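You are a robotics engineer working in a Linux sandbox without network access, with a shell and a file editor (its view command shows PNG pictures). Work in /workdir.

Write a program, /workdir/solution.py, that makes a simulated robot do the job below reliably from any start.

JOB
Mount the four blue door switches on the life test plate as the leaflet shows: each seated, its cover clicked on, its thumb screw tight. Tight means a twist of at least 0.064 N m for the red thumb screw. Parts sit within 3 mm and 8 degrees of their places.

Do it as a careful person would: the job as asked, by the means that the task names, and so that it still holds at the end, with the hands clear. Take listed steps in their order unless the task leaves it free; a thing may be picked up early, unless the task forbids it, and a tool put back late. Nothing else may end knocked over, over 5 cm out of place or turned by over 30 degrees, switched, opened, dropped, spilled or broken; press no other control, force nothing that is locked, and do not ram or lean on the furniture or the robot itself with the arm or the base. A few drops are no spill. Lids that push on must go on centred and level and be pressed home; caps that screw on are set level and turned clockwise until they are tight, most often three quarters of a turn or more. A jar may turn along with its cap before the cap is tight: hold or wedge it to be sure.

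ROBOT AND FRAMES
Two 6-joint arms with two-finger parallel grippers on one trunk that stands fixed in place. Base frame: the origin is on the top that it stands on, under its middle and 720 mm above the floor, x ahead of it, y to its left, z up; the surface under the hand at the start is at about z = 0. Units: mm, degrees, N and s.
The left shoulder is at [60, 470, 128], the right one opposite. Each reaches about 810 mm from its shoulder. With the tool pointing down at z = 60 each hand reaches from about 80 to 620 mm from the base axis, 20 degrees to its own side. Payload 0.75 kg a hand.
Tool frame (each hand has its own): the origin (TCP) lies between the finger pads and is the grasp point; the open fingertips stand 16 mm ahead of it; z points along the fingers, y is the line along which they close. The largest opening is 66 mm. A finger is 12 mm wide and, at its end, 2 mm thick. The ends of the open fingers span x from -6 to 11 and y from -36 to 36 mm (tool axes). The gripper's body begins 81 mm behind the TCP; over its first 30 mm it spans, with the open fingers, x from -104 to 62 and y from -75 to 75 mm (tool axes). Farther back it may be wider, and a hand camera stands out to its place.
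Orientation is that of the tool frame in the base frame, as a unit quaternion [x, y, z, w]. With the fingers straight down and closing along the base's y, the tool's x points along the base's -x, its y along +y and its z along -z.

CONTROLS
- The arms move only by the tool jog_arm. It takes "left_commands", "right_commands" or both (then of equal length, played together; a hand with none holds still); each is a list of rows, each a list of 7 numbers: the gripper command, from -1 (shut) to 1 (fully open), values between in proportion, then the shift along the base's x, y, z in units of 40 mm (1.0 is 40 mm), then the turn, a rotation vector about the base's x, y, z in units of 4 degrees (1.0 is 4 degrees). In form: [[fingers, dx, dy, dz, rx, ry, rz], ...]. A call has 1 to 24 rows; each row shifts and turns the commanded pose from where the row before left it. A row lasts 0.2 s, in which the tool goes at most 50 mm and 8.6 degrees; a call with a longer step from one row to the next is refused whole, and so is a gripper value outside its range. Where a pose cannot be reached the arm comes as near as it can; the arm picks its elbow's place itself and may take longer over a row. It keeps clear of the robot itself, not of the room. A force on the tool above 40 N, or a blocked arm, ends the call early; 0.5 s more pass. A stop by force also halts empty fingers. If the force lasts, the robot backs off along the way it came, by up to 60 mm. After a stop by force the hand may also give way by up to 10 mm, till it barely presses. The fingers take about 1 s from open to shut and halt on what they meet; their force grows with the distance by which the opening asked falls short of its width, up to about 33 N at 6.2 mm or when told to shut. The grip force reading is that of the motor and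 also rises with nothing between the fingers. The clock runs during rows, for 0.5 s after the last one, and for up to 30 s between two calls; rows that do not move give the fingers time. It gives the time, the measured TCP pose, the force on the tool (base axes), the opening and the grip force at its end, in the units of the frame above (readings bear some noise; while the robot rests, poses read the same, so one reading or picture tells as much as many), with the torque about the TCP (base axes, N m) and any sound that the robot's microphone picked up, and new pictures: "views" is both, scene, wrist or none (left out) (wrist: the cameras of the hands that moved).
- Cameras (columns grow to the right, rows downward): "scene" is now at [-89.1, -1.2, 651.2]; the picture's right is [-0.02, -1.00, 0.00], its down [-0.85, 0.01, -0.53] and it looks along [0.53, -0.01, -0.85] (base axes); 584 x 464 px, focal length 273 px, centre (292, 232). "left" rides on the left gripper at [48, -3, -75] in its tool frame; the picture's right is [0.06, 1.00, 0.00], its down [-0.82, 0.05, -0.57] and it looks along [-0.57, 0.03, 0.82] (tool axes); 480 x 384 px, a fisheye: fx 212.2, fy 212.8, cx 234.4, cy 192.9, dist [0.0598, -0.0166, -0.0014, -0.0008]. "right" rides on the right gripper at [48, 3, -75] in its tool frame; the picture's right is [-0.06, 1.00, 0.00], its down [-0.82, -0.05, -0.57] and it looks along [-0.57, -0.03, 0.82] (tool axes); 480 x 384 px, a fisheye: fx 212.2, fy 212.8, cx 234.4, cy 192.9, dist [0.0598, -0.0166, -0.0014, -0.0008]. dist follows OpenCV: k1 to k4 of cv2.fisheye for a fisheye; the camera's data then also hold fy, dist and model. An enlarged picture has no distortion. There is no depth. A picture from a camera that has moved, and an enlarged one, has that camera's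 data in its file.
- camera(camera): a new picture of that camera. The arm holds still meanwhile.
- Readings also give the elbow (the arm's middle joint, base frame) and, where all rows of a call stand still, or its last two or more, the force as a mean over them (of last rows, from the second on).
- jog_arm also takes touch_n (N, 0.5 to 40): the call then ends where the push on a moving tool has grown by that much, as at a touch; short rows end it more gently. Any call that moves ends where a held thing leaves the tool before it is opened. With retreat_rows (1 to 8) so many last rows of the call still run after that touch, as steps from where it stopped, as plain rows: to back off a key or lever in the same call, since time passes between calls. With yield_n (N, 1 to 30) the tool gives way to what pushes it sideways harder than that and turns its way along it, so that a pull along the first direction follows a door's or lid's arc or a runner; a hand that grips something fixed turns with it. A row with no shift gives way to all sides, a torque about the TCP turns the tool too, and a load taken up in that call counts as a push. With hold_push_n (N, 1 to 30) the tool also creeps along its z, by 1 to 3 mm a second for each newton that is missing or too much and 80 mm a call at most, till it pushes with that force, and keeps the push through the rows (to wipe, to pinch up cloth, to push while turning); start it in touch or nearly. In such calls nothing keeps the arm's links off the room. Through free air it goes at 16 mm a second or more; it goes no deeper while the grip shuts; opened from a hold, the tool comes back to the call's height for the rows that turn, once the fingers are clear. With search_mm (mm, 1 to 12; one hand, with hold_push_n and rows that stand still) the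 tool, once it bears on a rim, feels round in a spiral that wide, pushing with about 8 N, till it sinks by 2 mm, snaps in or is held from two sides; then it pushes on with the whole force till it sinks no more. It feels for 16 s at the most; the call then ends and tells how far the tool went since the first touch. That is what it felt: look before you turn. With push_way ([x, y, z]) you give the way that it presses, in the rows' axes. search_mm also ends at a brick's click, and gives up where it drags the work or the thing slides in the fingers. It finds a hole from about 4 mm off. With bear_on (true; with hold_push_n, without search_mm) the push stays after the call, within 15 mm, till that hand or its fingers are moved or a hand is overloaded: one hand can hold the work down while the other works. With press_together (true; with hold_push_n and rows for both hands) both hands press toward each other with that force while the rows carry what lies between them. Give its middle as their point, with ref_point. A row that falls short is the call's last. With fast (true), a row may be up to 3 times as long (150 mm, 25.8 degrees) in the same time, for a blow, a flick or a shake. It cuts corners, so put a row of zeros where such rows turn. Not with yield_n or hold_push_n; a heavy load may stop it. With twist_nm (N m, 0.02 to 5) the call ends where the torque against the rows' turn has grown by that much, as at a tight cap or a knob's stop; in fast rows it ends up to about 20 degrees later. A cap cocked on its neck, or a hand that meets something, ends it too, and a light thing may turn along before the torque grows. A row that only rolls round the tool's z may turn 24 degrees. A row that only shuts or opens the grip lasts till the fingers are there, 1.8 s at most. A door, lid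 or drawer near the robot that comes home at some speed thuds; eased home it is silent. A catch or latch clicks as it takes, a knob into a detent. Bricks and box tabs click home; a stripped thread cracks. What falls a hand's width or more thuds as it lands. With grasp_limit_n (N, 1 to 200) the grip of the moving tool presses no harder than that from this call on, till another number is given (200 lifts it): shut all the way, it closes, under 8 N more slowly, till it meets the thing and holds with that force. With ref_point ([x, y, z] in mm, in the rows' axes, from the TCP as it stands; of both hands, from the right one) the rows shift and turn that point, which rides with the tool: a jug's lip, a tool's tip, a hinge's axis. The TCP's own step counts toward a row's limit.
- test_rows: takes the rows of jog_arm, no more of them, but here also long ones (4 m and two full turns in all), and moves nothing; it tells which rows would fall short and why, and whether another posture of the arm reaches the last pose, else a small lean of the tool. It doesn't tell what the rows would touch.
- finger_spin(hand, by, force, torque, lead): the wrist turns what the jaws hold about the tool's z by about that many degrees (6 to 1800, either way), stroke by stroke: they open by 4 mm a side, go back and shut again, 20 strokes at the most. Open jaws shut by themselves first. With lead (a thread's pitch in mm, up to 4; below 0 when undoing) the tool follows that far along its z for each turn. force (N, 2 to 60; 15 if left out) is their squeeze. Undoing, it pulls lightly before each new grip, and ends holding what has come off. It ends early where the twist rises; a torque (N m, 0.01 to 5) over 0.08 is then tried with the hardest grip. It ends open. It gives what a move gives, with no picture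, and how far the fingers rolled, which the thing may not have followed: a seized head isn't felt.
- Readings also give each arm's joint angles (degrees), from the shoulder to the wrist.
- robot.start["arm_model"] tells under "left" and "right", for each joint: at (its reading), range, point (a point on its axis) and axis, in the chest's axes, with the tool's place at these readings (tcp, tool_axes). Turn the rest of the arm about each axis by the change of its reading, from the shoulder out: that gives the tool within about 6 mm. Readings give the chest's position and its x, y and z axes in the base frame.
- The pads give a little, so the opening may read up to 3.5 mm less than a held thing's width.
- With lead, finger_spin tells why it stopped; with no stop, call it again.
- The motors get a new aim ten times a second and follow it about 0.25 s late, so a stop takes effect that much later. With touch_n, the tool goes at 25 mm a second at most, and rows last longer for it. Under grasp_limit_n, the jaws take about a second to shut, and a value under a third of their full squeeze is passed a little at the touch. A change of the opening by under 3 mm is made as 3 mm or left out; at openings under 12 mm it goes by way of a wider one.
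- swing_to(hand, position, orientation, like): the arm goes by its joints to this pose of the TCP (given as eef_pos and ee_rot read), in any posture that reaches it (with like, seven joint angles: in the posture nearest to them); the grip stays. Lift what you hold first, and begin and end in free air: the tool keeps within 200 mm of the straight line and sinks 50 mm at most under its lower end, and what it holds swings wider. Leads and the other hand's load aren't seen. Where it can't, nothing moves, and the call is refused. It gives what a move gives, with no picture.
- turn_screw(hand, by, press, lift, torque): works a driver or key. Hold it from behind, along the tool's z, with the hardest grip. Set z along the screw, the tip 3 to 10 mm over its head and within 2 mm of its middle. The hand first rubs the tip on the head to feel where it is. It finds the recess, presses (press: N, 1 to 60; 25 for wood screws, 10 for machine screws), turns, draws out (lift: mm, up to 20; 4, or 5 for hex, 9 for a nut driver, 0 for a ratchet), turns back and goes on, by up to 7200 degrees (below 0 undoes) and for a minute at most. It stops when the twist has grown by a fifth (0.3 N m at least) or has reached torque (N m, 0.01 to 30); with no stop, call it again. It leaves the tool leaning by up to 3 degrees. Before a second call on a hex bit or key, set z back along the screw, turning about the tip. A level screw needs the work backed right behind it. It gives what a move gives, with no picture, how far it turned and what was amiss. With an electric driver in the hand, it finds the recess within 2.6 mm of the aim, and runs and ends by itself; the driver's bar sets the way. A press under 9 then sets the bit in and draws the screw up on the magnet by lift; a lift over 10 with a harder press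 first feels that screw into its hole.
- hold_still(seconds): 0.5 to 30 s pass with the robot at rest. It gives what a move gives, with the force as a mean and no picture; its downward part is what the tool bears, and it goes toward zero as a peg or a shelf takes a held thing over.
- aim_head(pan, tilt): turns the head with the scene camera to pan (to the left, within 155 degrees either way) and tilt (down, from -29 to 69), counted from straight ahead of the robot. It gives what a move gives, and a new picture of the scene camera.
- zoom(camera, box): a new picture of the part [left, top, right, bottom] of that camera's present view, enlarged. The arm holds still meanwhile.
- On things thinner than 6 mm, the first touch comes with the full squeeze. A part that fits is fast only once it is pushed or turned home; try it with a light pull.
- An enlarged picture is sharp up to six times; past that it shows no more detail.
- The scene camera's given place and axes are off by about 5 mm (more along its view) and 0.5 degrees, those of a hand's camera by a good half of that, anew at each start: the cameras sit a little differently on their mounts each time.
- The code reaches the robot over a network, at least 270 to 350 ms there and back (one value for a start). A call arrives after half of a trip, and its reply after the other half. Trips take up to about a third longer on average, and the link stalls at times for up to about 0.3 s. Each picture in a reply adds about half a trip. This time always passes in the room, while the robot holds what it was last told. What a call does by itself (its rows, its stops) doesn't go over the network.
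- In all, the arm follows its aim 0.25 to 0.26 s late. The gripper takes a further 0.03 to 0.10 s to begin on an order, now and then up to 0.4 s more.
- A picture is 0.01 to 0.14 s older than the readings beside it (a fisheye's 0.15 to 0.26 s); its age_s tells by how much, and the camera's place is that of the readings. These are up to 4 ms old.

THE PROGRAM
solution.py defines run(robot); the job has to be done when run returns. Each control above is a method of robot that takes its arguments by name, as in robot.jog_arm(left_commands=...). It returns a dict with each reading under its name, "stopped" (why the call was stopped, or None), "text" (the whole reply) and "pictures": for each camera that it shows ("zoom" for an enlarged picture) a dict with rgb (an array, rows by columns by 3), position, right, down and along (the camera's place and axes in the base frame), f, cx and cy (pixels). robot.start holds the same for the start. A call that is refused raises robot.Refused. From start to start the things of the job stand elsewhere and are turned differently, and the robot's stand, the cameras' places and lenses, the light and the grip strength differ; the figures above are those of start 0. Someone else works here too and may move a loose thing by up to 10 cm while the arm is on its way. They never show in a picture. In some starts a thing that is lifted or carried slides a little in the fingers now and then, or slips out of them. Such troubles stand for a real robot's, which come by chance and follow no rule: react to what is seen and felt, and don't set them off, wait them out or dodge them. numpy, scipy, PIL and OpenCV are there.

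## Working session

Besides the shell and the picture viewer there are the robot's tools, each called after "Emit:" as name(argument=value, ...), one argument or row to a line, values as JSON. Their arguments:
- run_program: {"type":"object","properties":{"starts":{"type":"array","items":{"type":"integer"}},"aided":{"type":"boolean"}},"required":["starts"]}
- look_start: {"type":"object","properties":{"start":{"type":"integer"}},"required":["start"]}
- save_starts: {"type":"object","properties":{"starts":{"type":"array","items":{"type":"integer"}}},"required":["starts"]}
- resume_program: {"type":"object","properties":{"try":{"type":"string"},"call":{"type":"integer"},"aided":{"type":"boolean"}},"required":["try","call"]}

Start 0 reads:
clock: 0.0
left_eef_pos: [322.1, 334.8, 287.3]
left_ee_rot: [0.001, 1.0, 0.005, -0.008]
left_contact_force: [-0.1, -0.8, -0.2]
left_moment: [0.04, 0.04, 0.04]
left_opening: 66.0
left_grasp_force: 0.1
left_joint angles: [27.4, -10.5, 0.0, 90.3, -0.1, 101.4, 27.2]
left_elbow: [62.9, 468.0, 434.2]
right_eef_pos: [394.5, -469.7, 202.2]
right_ee_rot: [-0.003, 1.0, -0.001, -0.01]
right_contact_force: [-0.1, -0.1, -0.4]
right_moment: [0.0, -0.01, 0.0]
right_opening: 66.0
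right_grasp_force: 0.1
right_joint angles: [0.1, -3.7, 0.0, 99.3, -0.1, 85.5, -0.3]
right_elbow: [100.0, -470.0, 431.2]
chest position: [-0.0, -0.0, 127.9]
chest axes: [[1.0, 0.0, 0.0], [0.0, 1.0, 0.0], [0.0, 0.0, 1.0]]
head pan, tilt: [-1.0, 57.8]
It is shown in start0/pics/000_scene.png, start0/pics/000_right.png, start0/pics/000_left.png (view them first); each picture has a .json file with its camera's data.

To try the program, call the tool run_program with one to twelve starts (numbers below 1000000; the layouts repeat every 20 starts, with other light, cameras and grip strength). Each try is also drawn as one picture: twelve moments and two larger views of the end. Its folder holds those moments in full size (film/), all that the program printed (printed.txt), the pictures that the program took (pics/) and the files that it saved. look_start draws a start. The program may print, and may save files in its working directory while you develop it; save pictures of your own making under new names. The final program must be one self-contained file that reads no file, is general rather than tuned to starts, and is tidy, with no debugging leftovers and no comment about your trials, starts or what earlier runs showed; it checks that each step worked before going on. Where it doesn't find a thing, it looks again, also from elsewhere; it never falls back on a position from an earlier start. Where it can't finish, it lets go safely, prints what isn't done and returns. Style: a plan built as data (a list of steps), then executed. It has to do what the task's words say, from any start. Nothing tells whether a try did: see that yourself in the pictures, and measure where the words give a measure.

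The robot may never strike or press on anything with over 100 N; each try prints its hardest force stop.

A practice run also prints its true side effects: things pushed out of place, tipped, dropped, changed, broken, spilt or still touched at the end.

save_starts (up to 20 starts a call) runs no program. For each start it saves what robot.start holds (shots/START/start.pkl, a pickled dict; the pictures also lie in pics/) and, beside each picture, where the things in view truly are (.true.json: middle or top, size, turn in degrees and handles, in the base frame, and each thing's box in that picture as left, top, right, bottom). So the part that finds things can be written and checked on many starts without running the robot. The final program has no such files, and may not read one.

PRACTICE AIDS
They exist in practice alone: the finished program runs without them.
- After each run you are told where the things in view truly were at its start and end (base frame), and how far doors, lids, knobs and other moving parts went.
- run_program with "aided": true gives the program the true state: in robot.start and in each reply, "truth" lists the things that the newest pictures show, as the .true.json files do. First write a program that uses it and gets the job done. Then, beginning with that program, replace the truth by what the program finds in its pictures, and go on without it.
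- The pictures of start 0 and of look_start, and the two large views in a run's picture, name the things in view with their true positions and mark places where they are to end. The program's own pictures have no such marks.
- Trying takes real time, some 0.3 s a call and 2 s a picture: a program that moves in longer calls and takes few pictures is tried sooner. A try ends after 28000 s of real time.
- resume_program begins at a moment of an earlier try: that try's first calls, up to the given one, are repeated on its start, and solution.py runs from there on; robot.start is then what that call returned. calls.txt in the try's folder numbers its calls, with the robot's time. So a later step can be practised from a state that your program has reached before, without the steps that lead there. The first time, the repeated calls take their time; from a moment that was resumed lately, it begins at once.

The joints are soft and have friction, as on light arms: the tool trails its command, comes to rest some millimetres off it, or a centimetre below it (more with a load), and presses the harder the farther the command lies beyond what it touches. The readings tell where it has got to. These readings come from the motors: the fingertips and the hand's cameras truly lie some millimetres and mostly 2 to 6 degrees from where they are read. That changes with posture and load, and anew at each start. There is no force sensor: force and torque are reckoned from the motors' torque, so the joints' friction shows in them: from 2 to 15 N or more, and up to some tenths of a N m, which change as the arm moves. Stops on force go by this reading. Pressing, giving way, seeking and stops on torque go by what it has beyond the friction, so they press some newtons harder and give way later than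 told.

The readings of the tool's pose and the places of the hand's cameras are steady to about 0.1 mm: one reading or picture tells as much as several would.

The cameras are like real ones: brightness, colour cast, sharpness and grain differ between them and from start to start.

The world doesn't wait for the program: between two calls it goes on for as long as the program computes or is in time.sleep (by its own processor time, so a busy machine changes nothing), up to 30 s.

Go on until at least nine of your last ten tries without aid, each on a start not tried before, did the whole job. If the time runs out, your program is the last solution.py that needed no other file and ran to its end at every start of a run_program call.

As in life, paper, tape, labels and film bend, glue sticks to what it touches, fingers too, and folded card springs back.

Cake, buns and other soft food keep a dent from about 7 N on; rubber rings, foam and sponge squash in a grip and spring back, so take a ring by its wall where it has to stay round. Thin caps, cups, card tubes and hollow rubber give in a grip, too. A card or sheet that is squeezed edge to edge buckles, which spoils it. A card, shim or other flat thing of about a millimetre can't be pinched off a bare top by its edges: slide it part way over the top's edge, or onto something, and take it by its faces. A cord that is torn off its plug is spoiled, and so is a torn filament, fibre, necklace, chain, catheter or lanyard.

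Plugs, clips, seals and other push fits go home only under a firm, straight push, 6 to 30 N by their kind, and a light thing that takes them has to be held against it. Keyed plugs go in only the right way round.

```bash
cd /workdir; ls -laR . | head -50; cat start0/pics/*.json; nproc; free -g; python3 -V; pip list 2>/dev/null
```

```text
.:
total 16
drwxr-xr-x  4 agent agent 4096 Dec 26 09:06 .
drwxr-xr-x 22 root  root  4096 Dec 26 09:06 ..
drwxr-xr-x  2 agent agent 4096 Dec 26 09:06 pics
drwxr-xr-x  3 agent agent 4096 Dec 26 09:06 start0

./pics:
total 8
drwxr-xr-x 2 agent agent 4096 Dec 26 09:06 .
drwxr-xr-x 4 agent agent 4096 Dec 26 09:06 ..

./start0:
total 12
drwxr-xr-x 3 agent agent 4096 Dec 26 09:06 .
drwxr-xr-x 4 agent agent 4096 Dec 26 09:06 ..
drwxr-xr-x 2 agent agent 4096 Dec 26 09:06 pics

./start0/pics:
total 952
drwxr-xr-x 2 agent agent   4096 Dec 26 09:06 .
drwxr-xr-x 3 agent agent   4096 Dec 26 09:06 ..
-rw-r--r-- 1 agent agent    272 Jan  1  1970 000_left.json
-rw-r--r-- 1 agent agent 285268 Jan  1  1970 000_left.png
-rw-r--r-- 1 agent agent    276 Jan  1  1970 000_right.json
-rw-r--r-- 1 agent agent 260080 Jan  1  1970 000_right.png
-rw-r--r-- 1 agent agent    194 Jan  1  1970 000_scene.json
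-rw-r--r-- 1 agent agent 405144 Jan  1  1970 000_scene.png
{"position": [275.6, 331.2, 363.9], "right": [-0.0564, 0.9984, 0.0116], "down": [0.8259, 0.0401, 0.5625], "along": [0.561, 0.0413, -0.8267], "f": 212.2, "cx": 234.4, "cy": 192.9, "fy": 212.8, "dist": [0.0598, -0.0166, -0.0014, -0.0008], "model": "fisheye", "age_s": 0.166}{"position": [348.9, -466.8, 277.9], "right": [0.0541, 0.9985, -0.0032], "down": [0.8279, -0.0431, 0.5593], "along": [0.5584, -0.0329, -0.8289], "f": 212.2, "cx": 234.4, "cy": 192.9, "fy": 212.8, "dist": [0.0598, -0.0166, -0.0014, -0.0008], "model": "fisheye", "age_s": 0.192}{"position": [-89.1, -1.2, 651.2], "right": [-0.017, -0.9999, 0.0], "down": [-0.8461, 0.0144, -0.5328], "along": [0.5327, -0.0091, -0.8462], "f": 273.3, "cx": 292.0, "cy": 232.0, "age_s": 0.029}2
               total        used        free      shared  buff/cache   available
Mem:               3           0           3           0           0           3
Swap:              0           0           0
Python 3.13.15
```

View /workdir/start0/pics/000_scene.png

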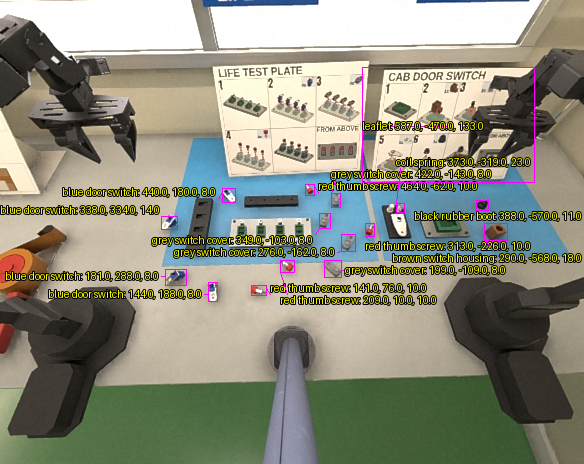

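View /workdir/start0/pics/000_left.png

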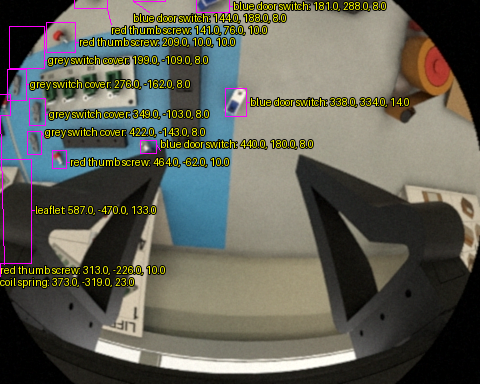

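View /workdir/start0/pics/000_right.png

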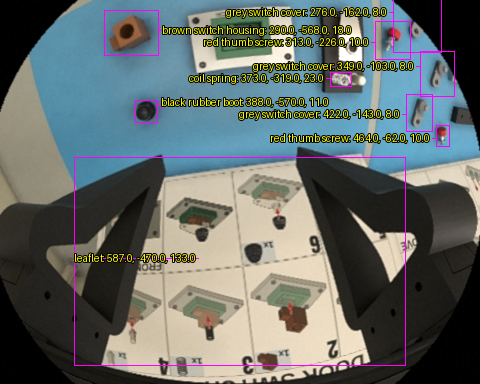

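Emit:
save_starts(
  starts=[0,1,2,3,4,5,6,7,8,9,10,11,12,13,14,15,16,17,18,19],
)

```text
shots/0: start.pkl, pics/000_scene.true.json, pics/000_right.true.json, pics/000_left.true.json
shots/1: start.pkl, pics/000_scene.true.json, pics/000_right.true.json, pics/000_left.true.json
shots/2: start.pkl, pics/000_scene.true.json, pics/000_right.true.json, pics/000_left.true.json
shots/3: start.pkl, pics/000_scene.true.json, pics/000_right.true.json, pics/000_left.true.json
shots/4: start.pkl, pics/000_scene.true.json, pics/000_right.true.json, pics/000_left.true.json
shots/5: start.pkl, pics/000_scene.true.json, pics/000_right.true.json, pics/000_left.true.json
shots/6: start.pkl, pics/000_scene.true.json, pics/000_right.true.json, pics/000_left.true.json
shots/7: start.pkl, pics/000_scene.true.json, pics/000_right.true.json, pics/000_left.true.json
shots/8: start.pkl, pics/000_scene.true.json, pics/000_right.true.json, pics/000_left.true.json
shots/9: start.pkl, pics/000_scene.true.json, pics/000_right.true.json, pics/000_left.true.json
shots/10: start.pkl, pics/000_scene.true.json, pics/000_right.true.json, pics/000_left.true.json
shots/11: start.pkl, pics/000_scene.true.json, pics/000_right.true.json, pics/000_left.true.json
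shots/12: start.pkl, pics/000_scene.true.json, pics/000_right.true.json, pics/000_left.true.json
shots/13: start.pkl, pics/000_scene.true.json, pics/000_right.true.json, pics/000_left.true.json
shots/14: start.pkl, pics/000_scene.true.json, pics/000_right.true.json, pics/000_left.true.json
shots/15: start.pkl, pics/000_scene.true.json, pics/000_right.true.json, pics/000_left.true.json
shots/16: start.pkl, pics/000_scene.true.json, pics/000_right.true.json, pics/000_left.true.json
shots/17: start.pkl, pics/000_scene.true.json, pics/000_right.true.json, pics/000_left.true.json
shots/18: start.pkl, pics/000_scene.true.json, pics/000_right.true.json, pics/000_left.true.json
shots/19: start.pkl, pics/000_scene.true.json, pics/000_right.true.json, pics/000_left.true.json
```

```bash
cd /workdir; ls -R shots/0 pics | head -40; cat shots/0/*scene*.true.json shots/0/pics/*scene*.true.json; python3 -c "
import pickle
d=pickle.load(open('shots/0/start.pkl','rb'))
for k,v in d.items():
    if k!='pictures': print(k,':',v)
print({k:list(v.keys()) for k,v in d['pictures'].items()})
"; python3 -c "
import numpy,scipy,cv2,PIL;print(numpy.__version__,scipy.__version__,cv2.__version__,PIL.__version__)"; which gcc g++ cc; python3 -c "import matplotlib"; python3 -c "import torch"; python3 -c "import mujoco"
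```

```text
pics:

shots/0:
pics
start.pkl

shots/0/pics:
000_left.json
000_left.png
000_left.true.json
000_right.json
000_right.png
000_right.true.json
000_scene.json
000_scene.png
000_scene.true.json
{"time_s": 0.0, "things": [{"name": "blue door switch", "centre": [144.0, 188.0, 8.0], "size": [45.0, 18.0, 28.0], "yaw": -172.0, "tilt": 29, "foot_top_z": [-15.0, 31.0], "box": [208, 282, 217, 301]}, {"name": "blue door switch", "centre": [338.0, 334.0, 14.0], "size": [45.0, 18.0, 28.0], "yaw": 157.0, "tilt": 0, "foot_top_z": [0.0, 28.0], "box": [161, 216, 177, 229]}, {"name": "blue door switch", "centre": [440.0, 180.0, 8.0], "size": [45.0, 18.0, 28.0], "yaw": -134.0, "tilt": 29, "foot_top_z": [-15.0, 31.0], "box": [222, 188, 235, 202]}, {"name": "blue door switch", "centre": [181.0, 288.0, 8.0], "size": [45.0, 18.0, 28.0], "yaw": 122.0, "tilt": 29, "foot_top_z": [-15.0, 31.0], "box": [165, 269, 186, 285]}, {"name": "grey switch cover", "centre": [349.0, -103.0, 8.0], "size": [50.0, 22.0, 15.0], "yaw": -22.0, "tilt": 0, "foot_top_z": [0.0, 15.0], "box": [319, 213, 330, 228]}, {"name": "red thumb screw", "centre": [464.0, -62.0, 10.0], "size": [20.0, 20.0, 37.0], "yaw": 23.0, "tilt": 90, "foot_top_z": [0.0, 20.0], "box": [305, 184, 314, 195]}, {"name": "grey switch cover", "centre": [199.0, -109.0, 8.0], "size": [50.0, 22.0, 15.0], "yaw": 41.0, "tilt": 0, "foot_top_z": [0.0, 15.0], "box": [324, 260, 341, 277]}, {"name": "red thumb screw", "centre": [313.0, -226.0, 10.0], "size": [20.0, 20.0, 37.0], "yaw": -30.0, "tilt": 90, "foot_top_z": [0.0, 20.0], "box": [365, 223, 374, 236]}, {"name": "grey switch cover", "centre": [422.0, -143.0, 8.0], "size": [50.0, 22.0, 15.0], "yaw": -11.0, "tilt": 0, "foot_top_z": [0.0, 15.0], "box": [331, 193, 340, 207]}, {"name": "red thumb screw",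 "centre": [141.0, 76.0, 10.0], "size": [20.0, 20.0, 37.0], "yaw": -107.0, "tilt": 90, "foot_top_z": [0.0, 20.0], "box": [251, 285, 266, 295]}, {"name": "grey switch cover", "centre": [276.0, -162.0, 8.0], "size": [50.0, 22.0, 15.0], "yaw": -32.0, "tilt": 0, "foot_top_z": [0.0, 15.0], "box": [341, 234, 355, 251]}, {"name": "red thumb screw", "centre": [209.0, 10.0, 10.0], "size": [20.0, 20.0, 37.0], "yaw": 51.0, "tilt": 90, "foot_top_z": [0.0, 20.0], "box": [280, 260, 294, 272]}, {"name": "black rubber boot", "centre": [388.0, -570.0, 11.0], "size": [26.0, 26.0, 22.0], "yaw": -90.0, "tilt": 0, "foot_top_z": [0.0, 22.0], "box": [476, 200, 488, 210]}, {"name": "leaflet", "centre": [587.0, -470.0, 133.0], "size": [420.0, 193.0, 265.0], "yaw": -90.0, "tilt": 0, "foot_top_z": [0.0, 265.0], "box": [362, 67, 534, 182]}, {"name": "coil spring", "centre": [373.0, -319.0, 23.0], "size": [14.0, 14.0, 25.0], "yaw": -90.0, "tilt": 0, "foot_top_z": [10.0, 35.0], "box": [396, 203, 404, 212]}, {"name": "brown switch housing", "centre": [290.0, -568.0, 18.0], "size": [44.0, 28.0, 36.0], "yaw": -78.0, "tilt": 0, "foot_top_z": [0.0, 36.0], "box": [484, 223, 507, 240]}]}stopped : None
text : clock: 0.0
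left_eef_pos: [322.1, 334.8, 287.3]
left_ee_rot: [0.001, 1.0, 0.005, -0.008]
left_contact_force: [-0.1, -0.8, -0.2]
left_moment: [0.04, 0.04, 0.04]
left_opening: 66.0
left_grasp_force: 0.1
left_joint angles: [27.4, -10.5, 0.0, 90.3, -0.1, 101.4, 27.2]
left_elbow: [62.9, 468.0, 434.2]
right_eef_pos: [394.5, -469.7, 202.2]
right_ee_rot: [-0.003, 1.0, -0.001, -0.01]
right_contact_force: [-0.1, -0.1, -0.4]
right_moment: [0.0, -0.01, 0.0]
right_opening: 66.0
right_grasp_force: 0.1
right_joint angles: [0.1, -3.7, 0.0, 99.3, -0.1, 85.5, -0.3]
right_elbow: [100.0, -470.0, 431.2]
chest position: [-0.0, -0.0, 127.9]
chest axes: [[1.0, 0.0, 0.0], [0.0, 1.0, 0.0], [0.0, 0.0, 1.0]]
head pan, tilt: [-1.0, 57.8]
clock : 0.0
left_eef_pos : [322.1, 334.8, 287.3]
left_ee_rot : [0.001, 1.0, 0.005, -0.008]
left_contact_force : [-0.1, -0.8, -0.2]
left_moment : [0.04, 0.04, 0.04]
left_opening : 66.0
left_grasp_force : 0.1
left_joint angles : [27.4, -10.5, 0.0, 90.3, -0.1, 101.4, 27.2]
left_elbow : [62.9, 468.0, 434.2]
right_eef_pos : [394.5, -469.7, 202.2]
right_ee_rot : [-0.003, 1.0, -0.001, -0.01]
right_contact_force : [-0.1, -0.1, -0.4]
right_moment : [0.0, -0.01, 0.0]
right_opening : 66.0
right_grasp_force : 0.1
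right_joint angles : [0.1, -3.7, 0.0, 99.3, -0.1, 85.5, -0.3]
right_elbow : [100.0, -470.0, 431.2]
chest position : [-0.0, -0.0, 127.9]
chest axes : [[1.0, 0.0, 0.0], [0.0, 1.0, 0.0], [0.0, 0.0, 1.0]]
head pan, tilt : [-1.0, 57.8]
arm_model : {'left': {'at': [27.36, -10.52, 0.0, 90.29, -0.08, 101.39, 27.18], 'range': [[-175.0, 175.0], [-104.0, 70.0], [0.0, 0.0], [2.0, 178.0], [-175.0, 175.0], [-105.0, 126.0], [-175.0, 175.0]], 'point': [[60.0, 470.0, -48.0], [60.0, 470.0, 0.0], [60.0, 470.0, 0.0], [63.4, 468.3, 305.9], [238.2, 377.8, 341.4], [325.6, 332.6, 359.1], [323.7, 333.7, 254.4]], 'axis': [[0.0, 0.0, -1.0], [0.4596, 0.8881, 0.0], [0.0, 0.0, 0.0], [0.4596, 0.8881, 0.0], [-0.874, 0.4523, -0.1776], [0.4594, 0.8883, 0.0015], [0.0173, -0.0106, 0.9998]], 'slides': [False, False, False, False, False, False, False], 'tcp': [322.2, 334.7, 159.4], 'tool_axes': [[-0.9999, 0.0019, 0.0165], [0.0021, 0.9999, 0.0106], [-0.0165, 0.0106, -0.9998]]}, 'right': {'at': [0.12, -3.68, 0.0, 99.31, -0.13, 85.55, -0.32], 'range': [[-175.0, 175.0], [-104.0, 70.0], [0.0, 0.0], [2.0, 178.0], [-175.0, 175.0], [-105.0, 126.0], [-175.0, 175.0]], 'point': [[60.0, -470.0, -48.0], [60.0, -470.0, 0.0], [60.0, -470.0, 0.0], [100.2, -469.9, 303.2], [299.2, -469.5, 283.6], [398.7, -469.3, 273.8], [396.6, -469.5, 169.1]], 'axis': [[0.0, 0.0, 1.0], [-0.0021, 1.0, 0.0], [0.0, 0.0, 0.0], [-0.0021, 1.0, 0.0], [0.9952, 0.0021, -0.098], [-0.0023, 1.0, -0.0022], [-0.0205, -0.0023, -0.9998]], 'slides': [False, False, False, False, False, False, False], 'tcp': [394.7, -469.7, 74.1], 'tool_axes': [[-0.9998, -0.007, 0.0197], [-0.0071, 1.0, -0.0021], [-0.0197, -0.0023, -0.9998]]}}
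{'scene': ['position', 'right', 'down', 'along', 'f', 'cx', 'cy', 'age_s', 'rgb'], 'right': ['position', 'right', 'down', 'along', 'f', 'cx', 'cy', 'fy', 'dist', 'model', 'age_s', 'rgb'], 'left': ['position', 'right', 'down', 'along', 'f', 'cx', 'cy', 'fy', 'dist', 'model', 'age_s', 'rgb']}
2.3.5 1.16.1 4.12.0 12.3.0cat: 'shots/0/*scene*.true.json': No such file or directory
which: no gcc in (/usr/local/sbin:/usr/local/bin:/usr/sbin:/usr/bin:/sbin:/bin)
which: no g++ in (/usr/local/sbin:/usr/local/bin:/usr/sbin:/usr/bin:/sbin:/bin)
which: no cc in (/usr/local/sbin:/usr/local/bin:/usr/sbin:/usr/bin:/sbin:/bin)
Traceback (most recent call last):
  File "<string>", line 1, in <module>
    import matplotlib
ModuleNotFoundError: No module named 'matplotlib'
Traceback (most recent call last):
  File "<string>", line 1, in <module>
    import torch
ModuleNotFoundError: No module named 'torch'
```

```bash
cd /workdir; cat > solution.py <<'E'
def run(robot):
    robot.zoom(camera="scene", box=[205,55,375,185])
    robot.zoom(camera="scene", box=[215,70,295,130])
    robot.zoom(camera="scene", box=[285,65,370,130])
    robot.zoom(camera="scene", box=[220,120,300,182])
    robot.zoom(camera="scene", box=[285,115,370,182])
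    robot.zoom(camera="scene", box=[222,190,322,260])
    robot.zoom(camera="scene", box=[150,180,250,260])
    robot.zoom(camera="scene", box=[150,240,250,320])
    robot.zoom(camera="scene", box=[240,230,350,310])
    robot.zoom(camera="scene", box=[290,175,390,255])
E
python3 -c "
import cv2,numpy as np
ims=[cv2.imread(f'shots/{i}/pics/000_scene.png') for i in range(20)]
for k in range(0,20,4):
    cv2.imwrite(f'pics/m{k}.png',np.vstack([np.hstack(ims[k:k+2]),np.hstack(ims[k+2:k+4])]))
"
```

```text
(no output)
```

Emit:
run_program(
  starts=[0],
)

```text
start 0: the program ran to its end; ended at 6 s after 10 calls; force stops 0; side effects: none; picture: runs/002_start0/film.png
truly, at the start (base frame, mm): blue door switch middle [144.0, 188.0, 8.0], turned -172.0 degrees; blue door switch middle [338.0, 334.0, 14.0], turned 157.0 degrees; blue door switch middle [440.0, 180.0, 8.0], turned -134.0 degrees; blue door switch middle [181.0, 288.0, 8.0], turned 122.0 degrees; grey switch cover middle [349.0, -103.0, 8.0], turned -22.0 degrees; red thumb screw middle [464.0, -62.0, 10.0], turned 23.0 degrees; grey switch cover middle [199.0, -109.0, 8.0], turned 41.0 degrees; red thumb screw middle [313.0, -226.0, 10.0], turned -30.0 degrees; grey switch cover middle [422.0, -143.0, 8.0], turned -11.0 degrees; red thumb screw middle [141.0, 76.0, 10.0], turned -107.0 degrees; grey switch cover middle [276.0, -162.0, 8.0], turned -32.0 degrees; red thumb screw middle [209.0, 10.0, 10.0], turned 51.0 degrees; black rubber boot middle [388.0, -570.0, 11.0], turned -90.0 degrees; leaflet middle [587.0, -470.0, 133.0], turned -90.0 degrees; coil spring middle [373.0, -319.0, 23.0], turned -90.0 degrees; brown switch housing middle [290.0, -568.0, 18.0],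 turned -78.0 degrees
truly, at the end (base frame, mm): blue door switch middle [144.0, 188.0, 8.0], turned -172.0 degrees; blue door switch middle [338.0, 334.0, 14.0], turned 157.0 degrees; blue door switch middle [440.0, 180.0, 8.0], turned -134.0 degrees; blue door switch middle [181.0, 288.0, 8.0], turned 122.0 degrees; grey switch cover middle [349.0, -103.0, 8.0], turned -22.0 degrees; red thumb screw middle [464.0, -62.0, 10.0], turned 23.0 degrees; grey switch cover middle [199.0, -109.0, 8.0], turned 41.0 degrees; red thumb screw middle [313.0, -226.0, 10.0], turned -30.0 degrees; grey switch cover middle [422.0, -143.0, 8.0], turned -11.0 degrees; red thumb screw middle [141.0, 76.0, 10.0], turned -107.0 degrees; grey switch cover middle [276.0, -162.0, 8.0], turned -32.0 degrees; red thumb screw middle [209.0, 10.0, 10.0], turned 51.0 degrees; black rubber boot middle [388.0, -570.0, 11.0], turned -90.0 degrees; leaflet middle [587.0, -470.0, 133.0], turned -90.0 degrees; coil spring middle [373.0, -319.0, 23.0], turned -90.0 degrees; brown switch housing middle [290.0, -568.0, 18.0], turned -78.0 degrees
```

```bash
cd /workdir; ls -R runs/002_start0; cat runs/002_start0/calls.txt; python3 -c "
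import cv2,glob
for f in sorted(glob.glob('runs/002_start0/pics/*.png')): print(f,cv2.imread(f).shape)"
```

```text
runs/002_start0:
calls.txt
film
film.png
pics
printed.txt
solution.py

runs/002_start0/film:
00_0s.png
01_0s.png
02_0s.png
03_6s.png
04_6s.png
05_6s.png
06_6s.png
07_6s.png
08_6s.png
09_6s.png
10_6s.png
11_6s.png

runs/002_start0/pics:
000_left.json
000_left.png
000_right.json
000_right.png
000_scene.json
000_scene.png
001_zoom.json
001_zoom.png
002_zoom.json
002_zoom.png
003_zoom.json
003_zoom.png
004_zoom.json
004_zoom.png
005_zoom.json
005_zoom.png
006_zoom.json
006_zoom.png
007_zoom.json
007_zoom.png
008_zoom.json
008_zoom.png
009_zoom.json
009_zoom.png
010_zoom.json
010_zoom.png
1 0.2 s zoom
2 0.9 s zoom
3 1.4 s zoom
4 2.1 s zoom
5 2.6 s zoom
6 3.2 s zoom
7 3.8 s zoom
8 4.3 s zoom
9 4.9 s zoom
10 5.6 s zoom
runs/002_start0/pics/000_left.png (384, 480, 3)
runs/002_start0/pics/000_right.png (384, 480, 3)
runs/002_start0/pics/000_scene.png (464, 584, 3)
runs/002_start0/pics/001_zoom.png (464, 584, 3)
runs/002_start0/pics/002_zoom.png (464, 584, 3)
runs/002_start0/pics/003_zoom.png (464, 584, 3)
runs/002_start0/pics/004_zoom.png (464, 584, 3)
runs/002_start0/pics/005_zoom.png (464, 584, 3)
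runs/002_start0/pics/006_zoom.png (464, 584, 3)
runs/002_start0/pics/007_zoom.png (464, 584, 3)
runs/002_start0/pics/008_zoom.png (464, 584, 3)
runs/002_start0/pics/009_zoom.png (464, 584, 3)
runs/002_start0/pics/010_zoom.png (464, 584, 3)
```

View /workdir/runs/002_start0/film.png

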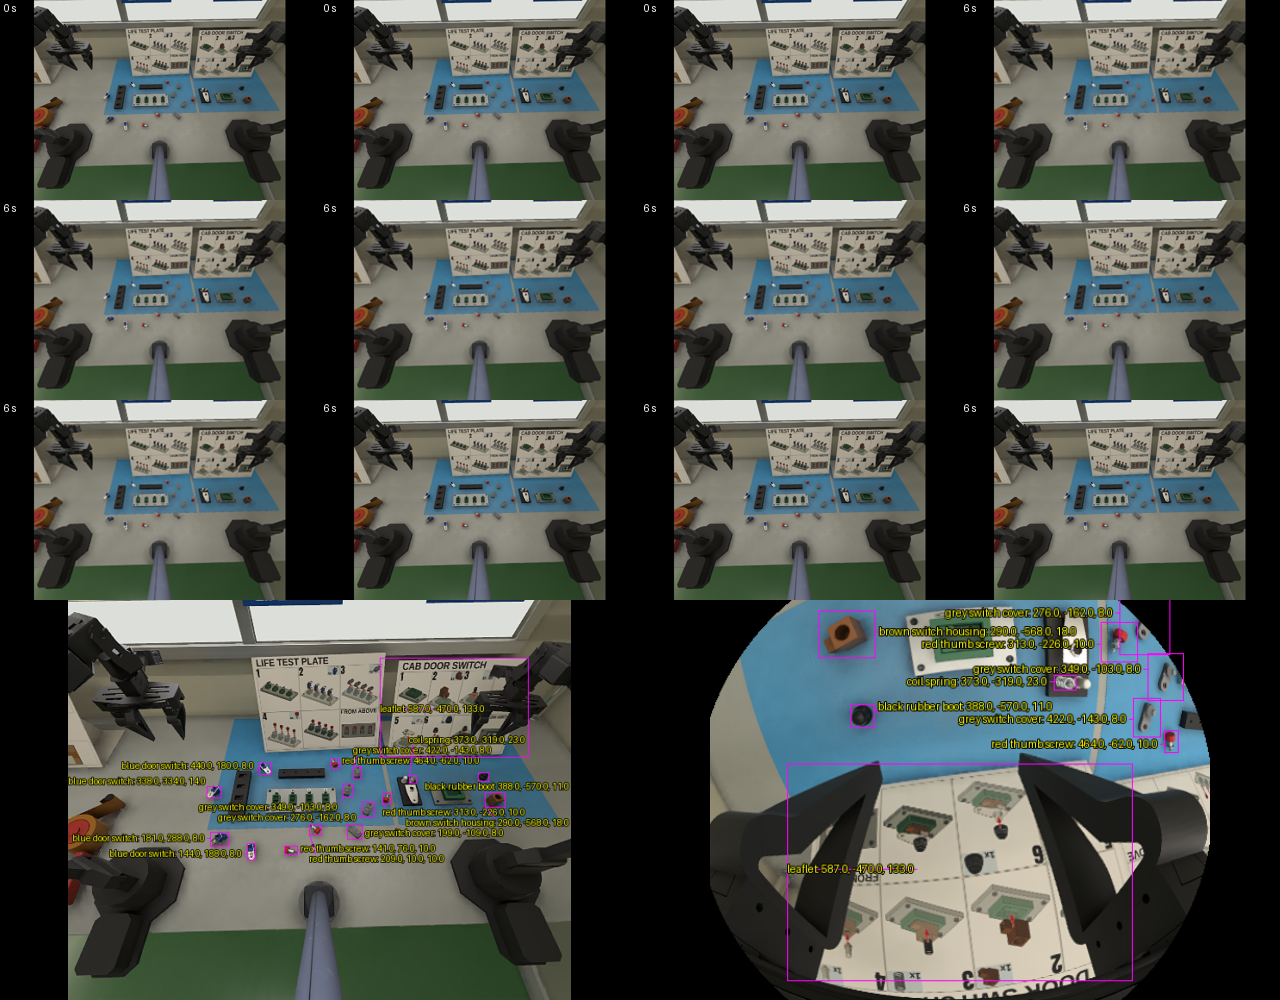

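```bash
cd /workdir; python3 -c "
import cv2,numpy as np
r=lambda i:cv2.imread(f'runs/002_start0/pics/{i:03d}_zoom.png')
cv2.imwrite('pics/a.png',cv2.resize(np.vstack([np.hstack([r(2),r(3)]),np.hstack([r(4),r(5)])]),None,fx=1.3,fy=1.3,interpolation=cv2.INTER_CUBIC))
cv2.imwrite('pics/b.png',cv2.resize(np.vstack([np.hstack([r(7),r(6)]),np.hstack([r(8),r(9)])]),None,fx=1.3,fy=1.3,interpolation=cv2.INTER_CUBIC))
"
```

```text
(no output)
```

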